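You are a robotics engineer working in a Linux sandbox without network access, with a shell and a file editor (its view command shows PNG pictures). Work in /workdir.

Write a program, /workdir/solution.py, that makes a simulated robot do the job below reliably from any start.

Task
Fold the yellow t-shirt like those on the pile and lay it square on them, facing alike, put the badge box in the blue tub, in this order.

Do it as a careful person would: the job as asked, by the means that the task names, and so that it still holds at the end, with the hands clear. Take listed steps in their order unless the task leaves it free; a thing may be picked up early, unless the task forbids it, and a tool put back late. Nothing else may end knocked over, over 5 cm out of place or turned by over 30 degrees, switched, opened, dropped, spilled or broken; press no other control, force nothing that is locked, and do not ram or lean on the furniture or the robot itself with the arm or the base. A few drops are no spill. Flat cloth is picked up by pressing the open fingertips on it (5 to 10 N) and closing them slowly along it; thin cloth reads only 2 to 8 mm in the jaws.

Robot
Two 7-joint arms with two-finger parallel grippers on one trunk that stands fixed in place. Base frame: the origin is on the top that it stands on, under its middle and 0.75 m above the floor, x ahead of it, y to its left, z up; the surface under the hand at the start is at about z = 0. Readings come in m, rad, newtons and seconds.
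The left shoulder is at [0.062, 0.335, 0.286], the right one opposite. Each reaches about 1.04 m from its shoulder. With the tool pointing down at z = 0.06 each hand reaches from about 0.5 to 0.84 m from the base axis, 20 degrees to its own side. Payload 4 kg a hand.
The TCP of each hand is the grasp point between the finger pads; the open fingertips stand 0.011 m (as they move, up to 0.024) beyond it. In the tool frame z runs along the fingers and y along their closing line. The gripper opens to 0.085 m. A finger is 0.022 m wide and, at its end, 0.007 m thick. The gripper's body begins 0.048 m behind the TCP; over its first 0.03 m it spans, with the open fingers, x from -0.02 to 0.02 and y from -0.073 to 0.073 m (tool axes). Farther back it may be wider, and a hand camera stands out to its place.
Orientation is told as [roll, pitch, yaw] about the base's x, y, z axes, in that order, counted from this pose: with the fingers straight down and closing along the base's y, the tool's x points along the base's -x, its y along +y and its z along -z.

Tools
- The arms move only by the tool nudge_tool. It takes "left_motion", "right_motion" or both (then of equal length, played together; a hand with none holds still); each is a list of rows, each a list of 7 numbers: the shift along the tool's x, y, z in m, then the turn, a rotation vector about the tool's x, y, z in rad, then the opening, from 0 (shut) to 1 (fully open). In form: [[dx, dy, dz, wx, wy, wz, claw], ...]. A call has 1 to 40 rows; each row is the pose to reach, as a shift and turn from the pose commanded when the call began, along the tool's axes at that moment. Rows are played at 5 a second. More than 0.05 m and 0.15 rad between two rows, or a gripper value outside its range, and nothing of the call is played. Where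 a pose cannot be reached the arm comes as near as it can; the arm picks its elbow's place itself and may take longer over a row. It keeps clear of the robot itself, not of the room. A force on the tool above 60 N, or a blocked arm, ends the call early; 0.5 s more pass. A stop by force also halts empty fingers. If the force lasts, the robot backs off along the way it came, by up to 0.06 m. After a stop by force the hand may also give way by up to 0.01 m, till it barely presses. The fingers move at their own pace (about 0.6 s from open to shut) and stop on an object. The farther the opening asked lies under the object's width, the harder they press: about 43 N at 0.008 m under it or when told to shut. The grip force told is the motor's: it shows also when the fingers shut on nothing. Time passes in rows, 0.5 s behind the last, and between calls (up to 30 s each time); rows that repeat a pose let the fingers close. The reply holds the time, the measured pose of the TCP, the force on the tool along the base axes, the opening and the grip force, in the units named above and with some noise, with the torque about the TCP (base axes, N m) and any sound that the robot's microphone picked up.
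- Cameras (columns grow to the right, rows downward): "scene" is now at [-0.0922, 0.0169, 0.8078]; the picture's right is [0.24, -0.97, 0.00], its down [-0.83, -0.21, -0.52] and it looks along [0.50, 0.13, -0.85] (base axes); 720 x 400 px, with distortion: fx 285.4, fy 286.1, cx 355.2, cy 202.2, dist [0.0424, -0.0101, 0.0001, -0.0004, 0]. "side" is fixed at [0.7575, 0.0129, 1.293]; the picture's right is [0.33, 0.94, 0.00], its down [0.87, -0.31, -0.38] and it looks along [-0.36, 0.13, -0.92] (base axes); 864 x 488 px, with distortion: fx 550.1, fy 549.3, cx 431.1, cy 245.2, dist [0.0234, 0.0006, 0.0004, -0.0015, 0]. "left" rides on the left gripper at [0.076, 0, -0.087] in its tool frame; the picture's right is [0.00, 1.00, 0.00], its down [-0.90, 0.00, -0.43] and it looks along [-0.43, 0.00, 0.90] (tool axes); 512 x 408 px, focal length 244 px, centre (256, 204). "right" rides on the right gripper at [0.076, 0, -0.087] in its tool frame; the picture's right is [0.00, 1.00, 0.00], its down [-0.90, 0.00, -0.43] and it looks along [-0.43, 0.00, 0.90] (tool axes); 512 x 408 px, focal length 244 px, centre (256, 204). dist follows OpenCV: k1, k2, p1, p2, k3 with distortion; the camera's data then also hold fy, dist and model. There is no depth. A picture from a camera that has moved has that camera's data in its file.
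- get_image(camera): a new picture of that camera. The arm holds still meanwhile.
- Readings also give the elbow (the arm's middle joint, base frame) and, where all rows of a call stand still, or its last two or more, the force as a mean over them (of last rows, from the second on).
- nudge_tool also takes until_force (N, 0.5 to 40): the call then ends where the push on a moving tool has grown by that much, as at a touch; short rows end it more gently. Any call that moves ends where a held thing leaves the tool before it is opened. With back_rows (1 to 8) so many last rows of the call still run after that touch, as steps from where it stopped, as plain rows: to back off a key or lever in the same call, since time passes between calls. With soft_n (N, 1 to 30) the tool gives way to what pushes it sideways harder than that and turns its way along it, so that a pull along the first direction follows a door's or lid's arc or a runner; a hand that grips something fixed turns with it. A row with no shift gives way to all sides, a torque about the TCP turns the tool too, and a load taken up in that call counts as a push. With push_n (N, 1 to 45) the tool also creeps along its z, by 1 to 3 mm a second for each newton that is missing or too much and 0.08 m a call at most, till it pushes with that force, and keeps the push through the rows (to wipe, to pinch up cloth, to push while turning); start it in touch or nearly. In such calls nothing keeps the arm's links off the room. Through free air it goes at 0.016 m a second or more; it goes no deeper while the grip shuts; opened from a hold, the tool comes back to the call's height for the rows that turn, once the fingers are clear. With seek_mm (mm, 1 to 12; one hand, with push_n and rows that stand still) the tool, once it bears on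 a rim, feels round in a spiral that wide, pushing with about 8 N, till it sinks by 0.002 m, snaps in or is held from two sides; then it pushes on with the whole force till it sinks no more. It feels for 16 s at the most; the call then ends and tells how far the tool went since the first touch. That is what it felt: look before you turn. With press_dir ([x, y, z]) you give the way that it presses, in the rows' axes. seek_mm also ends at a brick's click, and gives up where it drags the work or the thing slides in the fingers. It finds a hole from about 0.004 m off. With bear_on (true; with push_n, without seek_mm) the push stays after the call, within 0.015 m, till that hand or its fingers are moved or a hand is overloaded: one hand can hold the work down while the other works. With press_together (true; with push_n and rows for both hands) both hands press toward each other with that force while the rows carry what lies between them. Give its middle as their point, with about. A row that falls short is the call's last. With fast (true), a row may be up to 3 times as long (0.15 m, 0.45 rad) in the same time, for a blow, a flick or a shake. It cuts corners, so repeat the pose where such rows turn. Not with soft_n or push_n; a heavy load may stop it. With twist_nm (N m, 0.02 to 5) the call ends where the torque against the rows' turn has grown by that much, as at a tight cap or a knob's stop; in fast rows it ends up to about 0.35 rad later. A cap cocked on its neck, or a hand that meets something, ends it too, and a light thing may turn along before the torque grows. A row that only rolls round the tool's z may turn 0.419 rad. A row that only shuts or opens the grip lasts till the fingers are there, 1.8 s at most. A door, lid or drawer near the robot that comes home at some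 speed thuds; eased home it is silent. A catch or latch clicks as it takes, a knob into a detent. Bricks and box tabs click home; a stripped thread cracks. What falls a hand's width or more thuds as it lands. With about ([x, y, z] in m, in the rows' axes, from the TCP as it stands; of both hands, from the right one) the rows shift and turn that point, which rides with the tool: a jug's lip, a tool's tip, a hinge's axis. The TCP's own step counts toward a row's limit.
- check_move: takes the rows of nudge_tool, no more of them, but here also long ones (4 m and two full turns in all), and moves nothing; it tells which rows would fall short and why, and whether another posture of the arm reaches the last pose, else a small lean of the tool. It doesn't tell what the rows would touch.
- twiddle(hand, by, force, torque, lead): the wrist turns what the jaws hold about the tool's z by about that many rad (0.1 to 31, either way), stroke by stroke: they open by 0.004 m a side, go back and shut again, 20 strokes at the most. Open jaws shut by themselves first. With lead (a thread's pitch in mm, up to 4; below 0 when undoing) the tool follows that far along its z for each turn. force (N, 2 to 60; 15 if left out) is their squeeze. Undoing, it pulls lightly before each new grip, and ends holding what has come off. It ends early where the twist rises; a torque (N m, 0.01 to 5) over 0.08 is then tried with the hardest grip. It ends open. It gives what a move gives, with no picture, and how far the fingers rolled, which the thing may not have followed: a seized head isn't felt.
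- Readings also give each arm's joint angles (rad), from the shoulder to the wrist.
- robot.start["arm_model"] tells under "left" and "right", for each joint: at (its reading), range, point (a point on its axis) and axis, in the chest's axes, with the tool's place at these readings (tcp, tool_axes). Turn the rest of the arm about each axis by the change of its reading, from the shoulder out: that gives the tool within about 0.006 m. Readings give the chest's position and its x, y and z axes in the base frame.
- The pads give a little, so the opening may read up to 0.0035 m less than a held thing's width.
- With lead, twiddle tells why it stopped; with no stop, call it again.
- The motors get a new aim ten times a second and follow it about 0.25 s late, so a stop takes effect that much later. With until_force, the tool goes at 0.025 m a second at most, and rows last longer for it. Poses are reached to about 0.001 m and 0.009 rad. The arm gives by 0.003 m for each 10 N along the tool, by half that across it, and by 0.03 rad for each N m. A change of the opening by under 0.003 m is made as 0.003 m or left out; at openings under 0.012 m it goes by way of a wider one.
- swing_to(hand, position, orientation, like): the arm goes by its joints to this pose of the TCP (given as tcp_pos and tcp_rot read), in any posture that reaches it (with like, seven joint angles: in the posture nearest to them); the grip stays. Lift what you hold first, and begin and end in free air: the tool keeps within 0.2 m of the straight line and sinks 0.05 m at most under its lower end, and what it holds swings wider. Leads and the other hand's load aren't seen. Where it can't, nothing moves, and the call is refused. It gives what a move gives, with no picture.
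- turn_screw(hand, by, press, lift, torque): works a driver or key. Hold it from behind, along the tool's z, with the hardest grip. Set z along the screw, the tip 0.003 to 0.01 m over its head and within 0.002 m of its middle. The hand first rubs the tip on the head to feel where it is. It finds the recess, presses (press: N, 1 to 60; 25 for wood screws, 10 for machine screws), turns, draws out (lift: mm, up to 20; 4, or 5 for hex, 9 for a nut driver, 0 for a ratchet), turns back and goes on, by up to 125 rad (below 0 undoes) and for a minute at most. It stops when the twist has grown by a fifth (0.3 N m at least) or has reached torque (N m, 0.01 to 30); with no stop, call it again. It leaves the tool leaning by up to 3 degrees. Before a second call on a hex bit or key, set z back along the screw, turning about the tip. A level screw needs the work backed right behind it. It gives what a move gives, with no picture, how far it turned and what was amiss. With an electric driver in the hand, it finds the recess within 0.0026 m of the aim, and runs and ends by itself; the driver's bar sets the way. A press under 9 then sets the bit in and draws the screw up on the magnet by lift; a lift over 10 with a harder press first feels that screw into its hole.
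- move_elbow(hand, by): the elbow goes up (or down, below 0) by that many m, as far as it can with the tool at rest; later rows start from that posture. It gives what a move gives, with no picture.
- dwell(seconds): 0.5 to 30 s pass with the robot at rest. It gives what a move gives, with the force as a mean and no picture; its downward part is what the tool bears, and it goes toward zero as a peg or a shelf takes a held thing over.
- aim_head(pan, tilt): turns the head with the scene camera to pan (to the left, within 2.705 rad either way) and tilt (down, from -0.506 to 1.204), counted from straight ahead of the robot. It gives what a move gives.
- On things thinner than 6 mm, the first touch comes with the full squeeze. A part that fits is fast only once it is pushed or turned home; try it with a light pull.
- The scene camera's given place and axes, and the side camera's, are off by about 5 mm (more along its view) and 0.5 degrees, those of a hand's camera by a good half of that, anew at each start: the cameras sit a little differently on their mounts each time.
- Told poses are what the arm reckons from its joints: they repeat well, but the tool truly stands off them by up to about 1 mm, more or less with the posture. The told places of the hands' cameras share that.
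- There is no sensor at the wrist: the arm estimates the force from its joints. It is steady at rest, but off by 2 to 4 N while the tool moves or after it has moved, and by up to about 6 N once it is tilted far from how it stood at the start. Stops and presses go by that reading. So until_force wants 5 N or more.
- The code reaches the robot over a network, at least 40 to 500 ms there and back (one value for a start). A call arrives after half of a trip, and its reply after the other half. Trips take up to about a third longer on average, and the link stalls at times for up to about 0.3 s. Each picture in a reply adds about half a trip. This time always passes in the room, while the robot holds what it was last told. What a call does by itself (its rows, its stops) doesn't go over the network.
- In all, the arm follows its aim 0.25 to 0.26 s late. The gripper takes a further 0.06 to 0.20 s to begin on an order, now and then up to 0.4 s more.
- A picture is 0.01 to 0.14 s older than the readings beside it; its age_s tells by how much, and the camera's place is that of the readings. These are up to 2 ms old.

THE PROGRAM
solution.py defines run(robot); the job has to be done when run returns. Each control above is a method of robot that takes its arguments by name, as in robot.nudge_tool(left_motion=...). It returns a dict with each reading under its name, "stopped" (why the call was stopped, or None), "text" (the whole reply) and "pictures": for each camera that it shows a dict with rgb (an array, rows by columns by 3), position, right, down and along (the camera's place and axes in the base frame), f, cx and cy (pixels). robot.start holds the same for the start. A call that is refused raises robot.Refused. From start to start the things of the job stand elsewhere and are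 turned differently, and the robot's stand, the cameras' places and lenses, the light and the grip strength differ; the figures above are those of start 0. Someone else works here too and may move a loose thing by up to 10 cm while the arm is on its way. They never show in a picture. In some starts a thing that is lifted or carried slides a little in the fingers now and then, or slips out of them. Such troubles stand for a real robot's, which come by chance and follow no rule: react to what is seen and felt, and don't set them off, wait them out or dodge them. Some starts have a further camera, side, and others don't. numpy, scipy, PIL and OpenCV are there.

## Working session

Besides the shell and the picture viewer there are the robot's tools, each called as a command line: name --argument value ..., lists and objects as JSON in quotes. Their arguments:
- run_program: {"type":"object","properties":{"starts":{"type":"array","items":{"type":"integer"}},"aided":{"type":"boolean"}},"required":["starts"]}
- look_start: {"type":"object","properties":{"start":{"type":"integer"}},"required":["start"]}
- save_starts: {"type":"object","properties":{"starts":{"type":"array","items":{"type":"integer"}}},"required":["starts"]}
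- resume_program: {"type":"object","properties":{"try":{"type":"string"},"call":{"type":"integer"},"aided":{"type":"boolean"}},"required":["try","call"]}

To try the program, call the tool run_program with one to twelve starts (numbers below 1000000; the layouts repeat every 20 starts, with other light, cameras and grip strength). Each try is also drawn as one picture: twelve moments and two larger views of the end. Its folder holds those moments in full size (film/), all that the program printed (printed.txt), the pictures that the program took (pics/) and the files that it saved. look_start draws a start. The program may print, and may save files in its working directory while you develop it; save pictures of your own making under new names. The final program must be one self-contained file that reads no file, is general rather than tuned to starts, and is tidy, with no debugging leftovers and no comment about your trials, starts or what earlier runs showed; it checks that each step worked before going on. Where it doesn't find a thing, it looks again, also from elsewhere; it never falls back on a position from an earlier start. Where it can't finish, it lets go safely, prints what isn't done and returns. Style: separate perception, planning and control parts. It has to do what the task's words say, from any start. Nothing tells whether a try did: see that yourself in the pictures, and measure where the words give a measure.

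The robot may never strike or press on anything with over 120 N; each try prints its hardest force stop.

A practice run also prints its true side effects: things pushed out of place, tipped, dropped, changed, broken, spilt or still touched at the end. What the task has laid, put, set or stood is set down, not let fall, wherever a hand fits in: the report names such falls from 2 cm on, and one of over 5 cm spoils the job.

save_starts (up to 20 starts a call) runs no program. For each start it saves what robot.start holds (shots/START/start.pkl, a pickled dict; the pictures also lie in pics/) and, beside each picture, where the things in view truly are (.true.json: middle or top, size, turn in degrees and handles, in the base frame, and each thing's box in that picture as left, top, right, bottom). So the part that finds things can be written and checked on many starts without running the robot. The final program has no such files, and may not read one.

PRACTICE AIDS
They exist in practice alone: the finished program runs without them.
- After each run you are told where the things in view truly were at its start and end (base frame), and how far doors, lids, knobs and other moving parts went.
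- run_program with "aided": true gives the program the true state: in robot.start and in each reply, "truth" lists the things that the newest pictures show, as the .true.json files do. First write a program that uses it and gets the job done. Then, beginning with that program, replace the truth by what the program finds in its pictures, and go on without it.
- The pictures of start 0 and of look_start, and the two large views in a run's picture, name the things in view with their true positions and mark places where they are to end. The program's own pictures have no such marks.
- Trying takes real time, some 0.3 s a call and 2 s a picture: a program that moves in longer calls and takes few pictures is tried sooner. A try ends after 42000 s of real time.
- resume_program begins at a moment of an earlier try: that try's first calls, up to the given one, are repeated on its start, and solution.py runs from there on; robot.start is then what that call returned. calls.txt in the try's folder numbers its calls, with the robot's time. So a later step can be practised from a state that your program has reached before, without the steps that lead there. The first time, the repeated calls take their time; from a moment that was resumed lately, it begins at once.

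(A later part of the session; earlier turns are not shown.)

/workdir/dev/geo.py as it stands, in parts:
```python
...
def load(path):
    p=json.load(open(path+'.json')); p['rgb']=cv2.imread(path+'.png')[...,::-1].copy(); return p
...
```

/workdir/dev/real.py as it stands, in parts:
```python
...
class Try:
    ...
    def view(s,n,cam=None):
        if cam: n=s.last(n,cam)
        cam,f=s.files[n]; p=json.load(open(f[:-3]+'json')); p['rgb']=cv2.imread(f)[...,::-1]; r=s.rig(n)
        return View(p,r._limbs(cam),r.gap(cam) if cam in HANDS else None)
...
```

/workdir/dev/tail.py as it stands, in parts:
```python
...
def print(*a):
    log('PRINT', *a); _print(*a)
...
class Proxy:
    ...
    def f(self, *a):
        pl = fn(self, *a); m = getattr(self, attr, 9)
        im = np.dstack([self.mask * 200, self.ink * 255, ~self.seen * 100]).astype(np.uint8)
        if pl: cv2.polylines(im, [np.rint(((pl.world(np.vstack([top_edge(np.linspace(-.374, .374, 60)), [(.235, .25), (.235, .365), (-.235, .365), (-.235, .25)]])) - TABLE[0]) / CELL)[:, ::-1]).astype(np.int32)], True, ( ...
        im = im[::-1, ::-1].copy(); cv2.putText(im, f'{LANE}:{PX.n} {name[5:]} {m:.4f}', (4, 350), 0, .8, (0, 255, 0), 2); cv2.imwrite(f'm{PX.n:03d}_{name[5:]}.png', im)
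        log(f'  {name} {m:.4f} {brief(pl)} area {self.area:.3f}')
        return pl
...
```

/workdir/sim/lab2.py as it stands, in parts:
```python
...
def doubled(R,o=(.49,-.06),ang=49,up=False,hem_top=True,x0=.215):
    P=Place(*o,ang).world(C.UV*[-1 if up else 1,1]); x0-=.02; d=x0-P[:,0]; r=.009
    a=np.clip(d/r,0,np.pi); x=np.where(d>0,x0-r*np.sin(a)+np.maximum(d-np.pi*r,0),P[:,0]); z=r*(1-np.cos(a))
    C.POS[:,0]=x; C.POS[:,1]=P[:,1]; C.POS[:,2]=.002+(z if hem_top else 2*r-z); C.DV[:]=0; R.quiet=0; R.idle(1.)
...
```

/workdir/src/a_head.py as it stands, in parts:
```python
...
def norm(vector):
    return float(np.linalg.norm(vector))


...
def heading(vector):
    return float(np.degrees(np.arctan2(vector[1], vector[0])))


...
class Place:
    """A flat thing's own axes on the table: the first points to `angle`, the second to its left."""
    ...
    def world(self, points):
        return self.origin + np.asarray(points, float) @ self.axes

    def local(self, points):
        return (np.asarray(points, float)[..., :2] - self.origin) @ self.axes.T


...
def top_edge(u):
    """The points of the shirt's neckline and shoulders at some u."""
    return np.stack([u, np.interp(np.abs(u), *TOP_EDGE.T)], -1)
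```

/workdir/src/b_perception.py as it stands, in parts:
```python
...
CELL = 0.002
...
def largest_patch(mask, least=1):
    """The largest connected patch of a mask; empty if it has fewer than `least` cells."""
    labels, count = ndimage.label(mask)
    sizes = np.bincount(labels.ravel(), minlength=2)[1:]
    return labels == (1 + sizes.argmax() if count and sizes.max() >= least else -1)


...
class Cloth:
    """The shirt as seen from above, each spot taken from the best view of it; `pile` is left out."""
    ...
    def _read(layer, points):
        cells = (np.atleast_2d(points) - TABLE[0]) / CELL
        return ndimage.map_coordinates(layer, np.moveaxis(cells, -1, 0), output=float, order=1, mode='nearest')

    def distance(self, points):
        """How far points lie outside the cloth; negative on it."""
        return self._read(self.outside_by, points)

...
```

```bash
cd /workdir/dev; cat > an22.py <<'E'
from real import *
import pickle
S=pickle.load(open('/tmp/doubled.pkl','rb'))
def find_neck(self):
    line = top_edge(np.linspace(-0.13, 0.13, 27)) - top_edge(0.0)
    def misfits(origins, angle, droop=0.0):
        bent = line + droop * (line[:, :1] / 0.13) ** 2 * (0, 1)
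        on, under = (origins[..., None, :] + Place(0, 0, angle).world(part) for part in (bent, bent[::3] + (0, 0.03)))
        return np.concatenate([self.distance(on), np.maximum(self.distance(under) + 0.015, 0),
                               0.02 * (1 - self._read(self.seen.view(np.uint8), on))], -1)
    rim = self.points[self.mask & (self.outside_by > -1.5 * CELL)][::2]
    tries = [(costs.min(), *rim[costs.argmin()], angle, droop) for angle in range(20, 165, 5) for droop in (0.0, 0.016)
             for costs in [np.linalg.norm(misfits(rim, angle, droop), axis=-1)]]
    fits=[least_squares(lambda p: misfits(p[:2], *p[2:]), guess[1:], x_scale=(1, 1, 500, 1), bounds=((-9,-9,-999,-0.01),(9,9,999,0.025))) for guess in sorted(tries)[:12]]
    best=min(fits,key=lambda f:f.cost)
    return best.x,norm(best.fun)/27**.5
def ends(self):
    solid=largest_patch(ndimage.binary_opening(self.mask,iterations=6))
    pts=self.points[ndimage.binary_dilation(solid,iterations=8)&self.mask]
    hull=cv2.convexHull(np.float32(pts))[:,0]; D=np.linalg.norm(hull[:,None]-hull,axis=-1)
    e=sorted(hull[list(np.unravel_index(D.argmax(),D.shape))],key=lambda e:-e[1])
    return np.array(e,float),[ (np.linalg.norm(pts-x,axis=1)<0.25).sum()*CELL**2 for x in e]
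for key,(d,t,ink) in S.items():
    c=Cloth.__new__(Cloth); c.__dict__=d
    x,m=find_neck(c); e,a=ends(c); P=np.array(t['own_corners']+[t['neck']])[:,:2]
    L=Place(*e[1],heading(e[0]-e[1])); 
    print(key,f'm {m:.4f} droop {x[3]:.3f} err {norm(x[:2]-P[4]):.2f} x {x[0]:.2f} a {x[2]:.0f} clear {-L.local(x[:2])[1]:.3f}  area {c.area:.3f}',' '.join(f"{'0123N'[np.linalg.norm(P-q,axis=1).argmin()]}:{np.linalg.norm(P-q,axis=1).min():.2f}" for q in e),np.round(a,3),f'{norm(e[0]-e[1]):.3f}')
E
python3 an22.py | sort -k5,5n
```

```text
('015', 1, 140) m 0.0011 droop -0.000 err 0.01 x 0.51 a 129 clear 0.326  area 0.217 2:0.03 0:0.02 [0.038 0.025] 0.777
('016', 12, 100) m 0.0011 droop 0.000 err 0.00 x 0.53 a 52 clear 0.324  area 0.220 1:0.02 3:0.01 [0.025 0.038] 0.787
('016', 9, 51) m 0.0011 droop -0.002 err 0.00 x 0.40 a 43 clear 0.166  area 0.193 1:0.01 3:0.00 [0.03  0.044] 0.785
('017', 39, 81) m 0.0011 droop -0.004 err 0.01 x 0.51 a 53 clear 0.313  area 0.222 0:0.01 2:0.00 [0.024 0.04 ] 0.797
('015', 0, 494) m 0.0012 droop -0.002 err 0.00 x 0.44 a 45 clear 0.203  area 0.204 1:0.02 3:0.01 [0.028 0.048] 0.771
('015', 1, 55) m 0.0012 droop -0.000 err 0.00 x 0.48 a 51 clear 0.256  area 0.209 1:0.03 3:0.00 [0.028 0.045] 0.780
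('015', 11, 67) m 0.0012 droop 0.001 err 0.00 x 0.51 a 53 clear 0.297  area 0.211 1:0.02 3:0.02 [0.028 0.038] 0.790
('016', 15, 53) m 0.0012 droop -0.000 err 0.00 x 0.50 a 54 clear 0.314  area 0.210 1:0.01 3:0.00 [0.029 0.037] 0.774
('017', 25, 136) m 0.0012 droop -0.000 err 0.00 x 0.47 a 49 clear 0.256  area 0.198 1:0.03 3:0.00 [0.028 0.039] 0.782
('017', 28, 53) m 0.0012 droop -0.002 err 0.00 x 0.41 a 46 clear 0.160  area 0.194 1:0.00 3:0.02 [0.03  0.045] 0.794
('017', 39, 201) m 0.0012 droop -0.005 err 0.00 x 0.52 a 133 clear 0.330  area 0.235 2:0.00 0:0.01 [0.039 0.031] 0.785
('015', 0, 154) m 0.0013 droop -0.000 err 0.01 x 0.48 a 132 clear 0.289  area 0.215 3:0.01 1:0.01 [0.038 0.032] 0.777
('015', 2, 53) m 0.0013 droop 0.000 err 0.00 x 0.49 a 52 clear 0.255  area 0.204 1:0.00 3:0.00 [0.026 0.042] 0.784
('015', 4, 53) m 0.0013 droop 0.000 err 0.00 x 0.47 a 49 clear 0.263  area 0.200 1:0.00 3:0.01 [0.028 0.039] 0.785
('016', 10, 65) m 0.0013 droop -0.004 err 0.01 x 0.50 a 53 clear 0.286  area 0.210 1:0.02 3:0.01 [0.029 0.039] 0.784
('017', 20, 53) m 0.0013 droop 0.001 err 0.01 x 0.46 a 48 clear 0.260  area 0.191 1:0.00 3:0.01 [0.024 0.041] 0.749
('017', 21, 194) m 0.0013 droop -0.002 err 0.00 x 0.52 a 138 clear 0.311  area 0.252 3:0.01 1:0.00 [0.042 0.039] 0.787
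('017', 22, 74) m 0.0013 droop -0.004 err 0.00 x 0.41 a 44 clear 0.180  area 0.197 1:0.00 3:0.01 [0.029 0.046] 0.770
('017', 23, 67) m 0.0013 droop -0.001 err 0.00 x 0.48 a 52 clear 0.249  area 0.206 1:0.01 3:0.01 [0.033 0.045] 0.762
('015', 0, 326) m 0.0014 droop 0.003 err 0.00 x 0.43 a 134 clear 0.202  area 0.199 3:0.02 1:0.01 [0.048 0.027] 0.779
('016', 5, 51) m 0.0014 droop -0.002 err 0.00 x 0.47 a 48 clear 0.239  area 0.203 1:0.00 3:0.03 [0.03  0.046] 0.768
('016', 6, 65) m 0.0014 droop -0.003 err 0.00 x 0.49 a 51 clear 0.282  area 0.212 1:0.01 3:0.02 [0.029 0.041] 0.790
('016', 9, 132) m 0.0014 droop -0.002 err 0.01 x 0.37 a 135 clear 0.230  area 0.171 2:0.09 0:0.00 [0.035 0.024] 0.775
('016', 9, 99) m 0.0014 droop -0.004 err 0.01 x 0.47 a 134 clear 0.169  area 0.204 3:0.03 1:0.01 [0.046 0.029] 0.756
('017', 20, 178) m 0.0014 droop -0.001 err 0.01 x 0.50 a 49 clear 0.275  area 0.222 1:0.02 3:0.02 [0.028 0.049] 0.751
('017', 21, 51) m 0.0014 droop -0.002 err 0.00 x 0.41 a 45 clear 0.199  area 0.193 1:0.01 3:0.03 [0.03  0.041] 0.778
('017', 26, 63) m 0.0014 droop 0.003 err 0.00 x 0.49 a 50 clear 0.265  area 0.212 1:0.02 3:0.00 [0.029 0.045] 0.779
('017', 39, 166) m 0.0014 droop 0.001 err 0.00 x 0.53 a 123 clear 0.319  area 0.206 3:0.01 1:0.02 [0.038 0.022] 0.768
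('015', 0, 215) m 0.0015 droop 0.000 err 0.01 x 0.53 a 131 clear 0.314  area 0.235 3:0.02 1:0.01 [0.047 0.028] 0.779
('015', 3, 97) m 0.0015 droop 0.004 err 0.01 x 0.38 a 35 clear 0.169  area 0.191 1:0.01 3:0.07 [0.03  0.045] 0.750
('016', 17, 65) m 0.0015 droop -0.001 err 0.00 x 0.50 a 53 clear 0.292  area 0.213 1:0.02 3:0.02 [0.032 0.039] 0.780
('017', 22, 153) m 0.0015 droop 0.002 err 0.00 x 0.54 a 54 clear 0.329  area 0.228 0:0.01 2:0.01 [0.023 0.044] 0.792
('016', 14, 51) m 0.0016 droop 0.004 err 0.01 x 0.50 a 52 clear 0.325  area 0.218 1:0.05 3:0.01 [0.031 0.041] 0.745
('016', 16, 57) m 0.0016 droop 0.000 err 0.01 x 0.46 a 50 clear 0.268  area 0.208 1:0.01 3:0.01 [0.027 0.039] 0.787
('017', 27, 154) m 0.0018 droop 0.010 err 0.01 x 0.48 a 52 clear 0.163  area 0.180 1:0.02 3:0.01 [0.029 0.045] 0.756
('016', 7, 99) m 0.0019 droop 0.003 err 0.00 x 0.37 a 38 clear 0.173  area 0.183 1:0.01 3:0.04 [0.028 0.044] 0.756
('017', 39, 132) m 0.0019 droop 0.017 err 0.01 x 0.44 a 48 clear 0.162  area 0.195 1:0.01 3:0.00 [0.03  0.049] 0.770
('015', 0, 463) m 0.0020 droop -0.003 err 0.00 x 0.36 a 37 clear 0.131  area 0.166 0:0.01 2:0.02 [0.021 0.035] 0.806
('017', 38, 77) m 0.0020 droop 0.002 err 0.01 x 0.44 a 42 clear 0.155  area 0.203 1:0.01 3:0.02 [0.03  0.051] 0.776
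('015', 0, 404) m 0.0025 droop 0.014 err 0.01 x 0.39 a 45 clear 0.170  area 0.185 0:0.02 2:0.01 [0.026 0.038] 0.794
('015', 0, 55) m 0.0025 droop 0.007 err 0.00 x 0.50 a 56 clear 0.179  area 0.197 1:0.01 3:0.04 [0.033 0.05 ] 0.741
('017', 24, 181) m 0.0025 droop 0.002 err 0.00 x 0.44 a 143 clear 0.225  area 0.187 2:0.02 0:0.05 [0.031 0.034] 0.752
('017', 31, 148) m 0.0028 droop 0.014 err 0.00 x 0.52 a 47 clear 0.309  area 0.226 1:0.03 3:0.01 [0.036 0.04 ] 0.759
('017', 24, 105) m 0.0036 droop 0.000 err 0.00 x 0.31 a 34 clear 0.134  area 0.182 1:0.00 3:0.08 [0.035 0.038] 0.755
('016', 13, 120) m 0.0037 droop -0.010 err 0.01 x 0.34 a 139 clear 0.178  area 0.168 2:0.09 0:0.01 [0.033 0.03 ] 0.776
('017', 31, 176) m 0.0041 droop 0.012 err 0.00 x 0.31 a 43 clear 0.126  area 0.163 0:0.01 2:0.03 [0.032 0.035] 0.761
('015', 1, 110) m 0.0046 droop 0.011 err 0.15 x 0.52 a 60 clear 0.247  area 0.180 1:0.02 3:0.02 [0.022 0.048] 0.779
('017', 24, 153) m 0.0046 droop 0.005 err 0.15 x 0.34 a 142 clear 0.118  area 0.143 N:0.04 1:0.03 [0.031 0.035] 0.728
('016', 13, 77) m 0.0050 droop 0.000 err 0.01 x 0.45 a 136 clear 0.228  area 0.184 3:0.01 1:0.01 [0.033 0.029] 0.780
('015', 0, 435) m 0.0053 droop 0.009 err 0.15 x 0.46 a 45 clear 0.260  area 0.208 1:0.01 3:0.16 [0.038 0.047] 0.758
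('016', 7, 69) m 0.0053 droop -0.010 err 0.33 x 0.45 a 57 clear 0.222  area 0.155 1:0.00 3:0.03 [0.038 0.03 ] 0.765
('017', 22, 121) m 0.0054 droop 0.012 err 0.14 x 0.48 a 52 clear 0.144  area 0.187 1:0.01 3:0.01 [0.029 0.055] 0.778
('015', 0, 288) m 0.0055 droop 0.014 err 0.15 x 0.51 a 124 clear 0.192  area 0.201 3:0.01 1:0.01 [0.052 0.029] 0.790
('017', 31, 51) m 0.0055 droop 0.012 err 0.15 x 0.47 a 63 clear 0.201  area 0.189 1:0.01 3:0.01 [0.036 0.045] 0.786
('017', 38, 205) m 0.0055 droop 0.007 err 0.03 x 0.45 a 51 clear 0.229  area 0.196 0:0.02 2:0.03 [0.024 0.049] 0.776
('016', 8, 71) m 0.0056 droop 0.010 err 0.30 x 0.43 a 60 clear 0.208  area 0.168 0:0.00 2:0.00 [0.032 0.038] 0.784
('017', 38, 161) m 0.0056 droop 0.002 err 0.25 x 0.45 a 31 clear 0.237  area 0.168 1:0.06 N:0.01 [0.039 0.041] 0.710
('017', 24, 53) m 0.0057 droop 0.008 err 0.15 x 0.44 a 60 clear 0.140  area 0.192 1:0.01 3:0.02 [0.039 0.046] 0.790
('017', 27, 110) m 0.0059 droop 0.020 err 0.28 x 0.48 a 63 clear 0.256  area 0.175 0:0.01 N:0.08 [0.034 0.042] 0.758
('017', 27, 198) m 0.0060 droop -0.005 err 0.69 x 0.29 a 152 clear 0.118  area 0.184 0:0.12 N:0.02 [0.036 0.039] 0.751
('015', 3, 65) m 0.0061 droop 0.007 err 0.26 x 0.43 a 65 clear 0.215  area 0.150 1:0.01 3:0.01 [0.032 0.03 ] 0.772
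('017', 27, 77) m 0.0062 droop 0.002 err 0.58 x 0.25 a 101 clear 0.047  area 0.115 0:0.02 2:0.03 [0.015 0.037] 0.765
('015', 0, 104) m 0.0063 droop 0.009 err 0.27 x 0.46 a 55 clear 0.257  area 0.157 1:0.01 3:0.04 [0.027 0.032] 0.772
('015', 0, 185) m 0.0065 droop -0.002 err 0.49 x 0.41 a 35 clear 0.186  area 0.138 2:0.01 0:0.01 [0.041 0.028] 0.766
('016', 8, 119) m 0.0066 droop 0.013 err 0.08 x 0.37 a 19 clear 0.131  area 0.189 0:0.01 N:0.07 [0.038 0.05 ] 0.760
('017', 22, 190) m 0.0066 droop -0.010 err 0.29 x 0.48 a 63 clear 0.116  area 0.208 1:0.02 3:0.01 [0.037 0.051] 0.786
('015', 0, 374) m 0.0068 droop 0.002 err 0.52 x 0.40 a 30 clear 0.127  area 0.167 2:0.00 0:0.01 [0.053 0.028] 0.781
('015', 0, 252) m 0.0069 droop -0.004 err 0.51 x 0.38 a 41 clear 0.160  area 0.127 2:0.03 0:0.01 [0.034 0.023] 0.769
('017', 22, 220) m 0.0069 droop 0.006 err 0.16 x 0.38 a 16 clear 0.191  area 0.200 0:0.01 N:0.06 [0.044 0.043] 0.764
('017', 31, 81) m 0.0070 droop 0.012 err 0.26 x 0.41 a 45 clear 0.179  area 0.117 0:0.04 N:0.03 [0.025 0.032] 0.754
('016', 12, 61) m 0.0071 droop 0.010 err 0.04 x 0.42 a 21 clear 0.147  area 0.069 2:0.02 1:0.07 [0.034 0.04 ] 0.442
```

```bash
cd /workdir; grep -n -A4 "held thing left" keep/01[5-7]_*/log.txt | cut -c1-230 | head -60; sed -n 1,60p sim/world.py | head -90; grep -n "def " sim/world.py
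```

```text
keep/016_start13/log.txt:111:   [47] nudge_tool 7 {'fast': True} t=74.3 dt=3.7 real=71 23:07 STOP stopped in row 7 (left hand): the held thing left the tool; the commanded pose is now the measured one
keep/016_start13/log.txt-112-        l [ 0.595 -0.161  0.306] F[-0.6  2.1  4.5] w=0.0023 g=37.9 q[ 0.3  0.8 -0.3  1.8 -2.4  1.  -0.2]
keep/016_start13/log.txt-113-< [47] t=74.3 take_tip TROUBLE an arm did not get to its place
keep/016_start13/log.txt-114-< [47] t=74.3 take_corners TROUBLE an arm did not get to its place
keep/016_start13/log.txt-115-< [47] t=74.3 lay_doubled TROUBLE an arm did not get to its place
--
keep/017_start22/log.txt:103:   [42] nudge_tool 19 {'fast': True} t=82.3 dt=3.0 real=70 00:45 STOP stopped in row 12 (left hand): the held thing left the tool; the commanded pose is now the measured one
keep/017_start22/log.txt-104-        l [0.592 0.246 0.707] F[-1.1 -2.6 -1.3] w=0.0 g=20.9 q[-0.3  0.2  0.1  1.5 -1.7  1.4  0.4]
keep/017_start22/log.txt-105-        r [ 0.587 -0.286  0.606] F[-0.6  2.6  1. ] w=0.0064 g=12.2 q[-1.   0.3 -0.7  1.5 -1.3  1.3 -0.2]
keep/017_start22/log.txt-106-< [42] t=82.3 hand_over TROUBLE an arm did not get to its place
keep/017_start22/log.txt-107-< [42] t=82.3 take_corners TROUBLE an arm did not get to its place
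--
keep/017_start23/log.txt:130:   [55] nudge_tool 6 {'fast': True} t=88.7 dt=3.2 real=60 00:45 STOP stopped in row 6 (left hand): the held thing left the tool; the commanded pose is now the measured one
keep/017_start23/log.txt-131-        l [ 0.569 -0.117  0.282] F[-0.1 -1.7  3.1] w=0.0024 g=32.6 q[ 0.2  0.8 -0.3  2.  -2.4  1.2 -0.1]
keep/017_start23/log.txt-132-< [55] t=88.7 take_tip None
keep/017_start23/log.txt-133-> [55] hand_over
keep/017_start23/log.txt-134-   [56] nudge_tool 20 {'fast': True} t=93.2 dt=4.5 real=116 00:47 
"""local stand-in for the robot and its room"""
import numpy as np,pickle,json,cv2,os,copy,time
from scipy.spatial.transform import Rotation as Rot
import cloth as C,render as RD
from kin import Arm
R0=np.diag([-1.,1,-1]); HS=('left','right'); DT=.02
def tipz(w): return float(np.interp(w,[.013,.029,.042,.059,.072,.085],[.024,.0236,.022,.019,.0157,.011]))
def Rz(a): c,s=np.cos(a),np.sin(a); return np.array([[c,-s,0],[s,c,0],[0,0,1]])
def segdist(a,b,c,d):
    u,v,m=b-a,d-c,a-c; uu,vv,x,y,z=u@u+1e-9,v@v+1e-9,u@v,u@m,v@m
    s=np.clip((x*z-y*vv)/(uu*vv-x*x+1e-12),0,1); t=np.clip((x*s+z)/vv,0,1); s=np.clip((x*t-y)/uu,0,1)
    return np.linalg.norm(m+u*s-v*t)
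class Thing:
    def __init__(s,t,mat):
        s.c=np.array(t.get('centre',t.get('top')),float); sz=t['size']; s.s=np.array([sz[0],sz[1],sz[2] if len(sz)>2 else .035])/2; s.yaw=np.radians(t['yaw']); s.mat=mat
        if 'top' in t: s.c[2]=.0175
        s.c0=s.c.copy(); s.yaw0=s.yaw
    def local(s,p): return (p-s.c)@Rz(s.yaw)
    def walls(s):
        R=Rz(s.yaw); a,b,c=s.s
        return [(s.c+R@np.array(o),R,np.array(z)) for o,z in(((a,0,0),(.002,b,c)),((-a,0,0),(.002,b,c)),((0,b,0),(a,.002,c)),((0,-b,0),(a,.002,c)),((0,0,.002-c),(a,b,.002)))]
class Hand:
    def __init__(s,start,h):
        s.arm=Arm(start,h); s.q=s.arm.q0.copy(); s.w=s.aim_w=.085; s.reset(); s.F=np.zeros(3); s.att=np.zeros(0,int); s.loc=np.zeros((0,3)); s.side=np.zeros(0); s.stop_w=0; s.thing=None; s.shut=False
    def reset(s):
        s.p,s.R,P,_=s.arm.fk(s.q); s.J=P[[1,3,5]]; s.cmd=(s.p.copy(),s.R.copy()); s.hist=[s.pack(s.p,s.R,s.J)]*20
    def pack(s,p,R,J): return np.vstack([p,R,J])
    def caps(s):
        t=tipz(s.w); y=s.w/2+.0035; L=[]
        for g in(1,-1): L+=[(x,g*y,t-.004,x,g*y,t-.04,.004) for x in(.007,-.007)]+[(0,g*(y+.012),t-.045,0,g*(.03+s.w*.35),-.075,.012)]
        L+=[(0,0,-.088,0,0,-.15,.038),(.065,-.035,-.112,.065,.035,-.112,.016),(0,0,-.16,0,0,-.31,.043)]; L=np.array(L)
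        A=np.vstack([s.p+L[:,:3]@s.R.T,s.J[1],s.J[0],s.J[0]*[1,1,0]]); B=np.vstack([s.p+L[:,3:6]@s.R.T,s.J[2],s.J[1],s.J[0]])
        return A,B,np.r_[L[:,6],.045,.048,.048]
class Robot:
    class Refused(Exception): pass
    def __init__(s,n,out=None,verbose=True,layers=9,**par):
        s.rng=np.random.default_rng(n); s.n=n; s.out=out; s.verbose=verbose; s.layers=layers; s.par=par; C.params(**par); s.calls=0; s.warned=set(); s.film=[]; s.warnings=[]
        s.base=pickle.load(open(f'/workdir/shots/{n%20}/start.pkl','rb')); tr={}
        for cam in('scene','left','right','side'):
            for t in json.load(open(f'/workdir/shots/{n%20}/pics/000_{cam}.true.json'))['things']:
                tr[t['name']+('2' if t['name'].startswith('folded') and t['centre'][2]<.025 else '')]=t
        pl=tr.get('folded yellow t-shirt') or tr.get('folded yellow t-shirt2') or dict(centre=[.376,.732,.035],size=[.286,.372,.02],yaw=92); tr['folded yellow t-shirt']=pl
        tr.setdefault('shirt board',dict(centre=[*pl['centre'][:2],.003],size=[.32,.39,.006],yaw=91)); tr.setdefault('helper tray',dict(centre=[*tr['badge box']['centre'][:2],.005],size=[.105,.085,.009],yaw=tr['badge box']['yaw']))
        s.th={k:Thing(tr[nm],m) for k,nm,m in(('basket','shirt basket',5),('board','shirt board',6),('pile','folded yellow t-shirt',12),('box','badge box',7),('tub','fair tub',8),('tray','helper tray',9))}
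        p=s.th['pile']; p.c[2]=.0255; p.s[:]=.139,.178,.0195; p.c[0]+=.005; p.c0=p.c.copy()
        s.h={h:Hand(s.base,h) for h in HS}; s.t=0; s.head=list(s.base['head pan, tilt']); s.quiet=0; s.awake=0; s.prev=None
        s.err={c:(s.rng.normal(0,k*.003,3),Rot.from_rotvec(s.rng.normal(0,k*.005,3)).as_matrix()) for c,k in(('scene',1),('left',.55),('right',.55))}
        s.heap(); s.start=s.reply(); s.start['arm_model']=s.base['arm_model']; s.start['pictures']={c:s.picture(c) for c in('scene','left','right')}
    def heap(s):
        f=f'/workdir/sim/heaps/{s.n%40}.npy'; b=s.th['basket']
        if not os.path.exists(f):
            r=np.random.default_rng(s.n%40); k=r.integers(C.N); C.POS[:,:2]=(C.UV-C.UV[k])@Rz(r.random()*6.3)[:2,:2]; C.POS[:,2]=.8+r.random(C.N)*.003; C.DV[:]=0
            C.BC[0,:3]=[0,0,-.02]; C.BX[0,0]=1; C.BY[0,1]=1; C.BS[0,:3]=[2,2,.02]; C.CNT[:5]=0,0,0,1,1; C.AI[:3]=k; C.AW[0]=[1,0,0,1]; C.AT[0]=C.POS[k]; C.AV[0]=0; C.frames(400); C.AV[0,2]=-.25*C.H
            for i in range(900):
                if C.AT[0,2]<.1: C.CNT[4]=0
                C.frames(1); d=np.hypot(C.POS[:,0],C.POS[:,1]); C.POS[:,:2]*=np.where(d>.095,1-np.minimum(d-.095,.001)/np.maximum(d,.01),1)[:,None]
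            os.makedirs('/workdir/sim/heaps',exist_ok=True); np.save(f,C.POS)
        C.POS[:]=np.load(f); C.POS[:,:2]+=b.c[:2]; C.POS[:,2]+=.003; C.DV[:]=0; C.HELD[:]=0; C.CNT[4]=0
    def warn(s,key,*a):
        if (s.calls,key) not in s.warned:
7:def tipz(w): return float(np.interp(w,[.013,.029,.042,.059,.072,.085],[.024,.0236,.022,.019,.0157,.011]))
8:def Rz(a): c,s=np.cos(a),np.sin(a); return np.array([[c,-s,0],[s,c,0],[0,0,1]])
9:def segdist(a,b,c,d):
14:    def __init__(s,t,mat):
18:    def local(s,p): return (p-s.c)@Rz(s.yaw)
19:    def walls(s):
23:    def __init__(s,start,h):
25:    def reset(s):
27:    def pack(s,p,R,J): return np.vstack([p,R,J])
28:    def caps(s):
36:    def __init__(s,n,out=None,verbose=True,layers=9,**par):
49:    def heap(s):
59:    def warn(s,key,*a):
63:    def support(s,p):
69:    def grip(s,H,w0):
105:    def tick(s):
166:    def check(s,A,B,R):
185:    def idle(s,T):
189:    def reply(s,stopped=None):
194:    def nudge_tool(s,left_motion=None,right_motion=None,fast=False,until_force=None,push_n=None):
222:    def swing_to(s,hand,position,orientation,like=None):
228:    def dwell(s,seconds): s.calls+=1; s.idle(seconds+.6); return s.reply()
229:    def aim_head(s,pan,tilt): s.calls+=1; s.head=[pan,tilt]; s.idle(1.4); return s.reply()
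230:    def get_image(s,camera):
234:    def parts(s,arms=True):
245:    def picture(s,cam):
253:    def view(s,top=False,size=(480,360)):
256:    def snap(s,label):
258:    def save(s,f):
260:    def load(s,f):
262:    def held_uv(s,h): H=s.h[h]; return C.SUV[H.att].round(2)
263:    def point(s,u,v): return C.samples([int(np.argmin(np.hypot(*(C.SUV-[u,v]).T)))])[0]
264:    def rehang(s,h):
```

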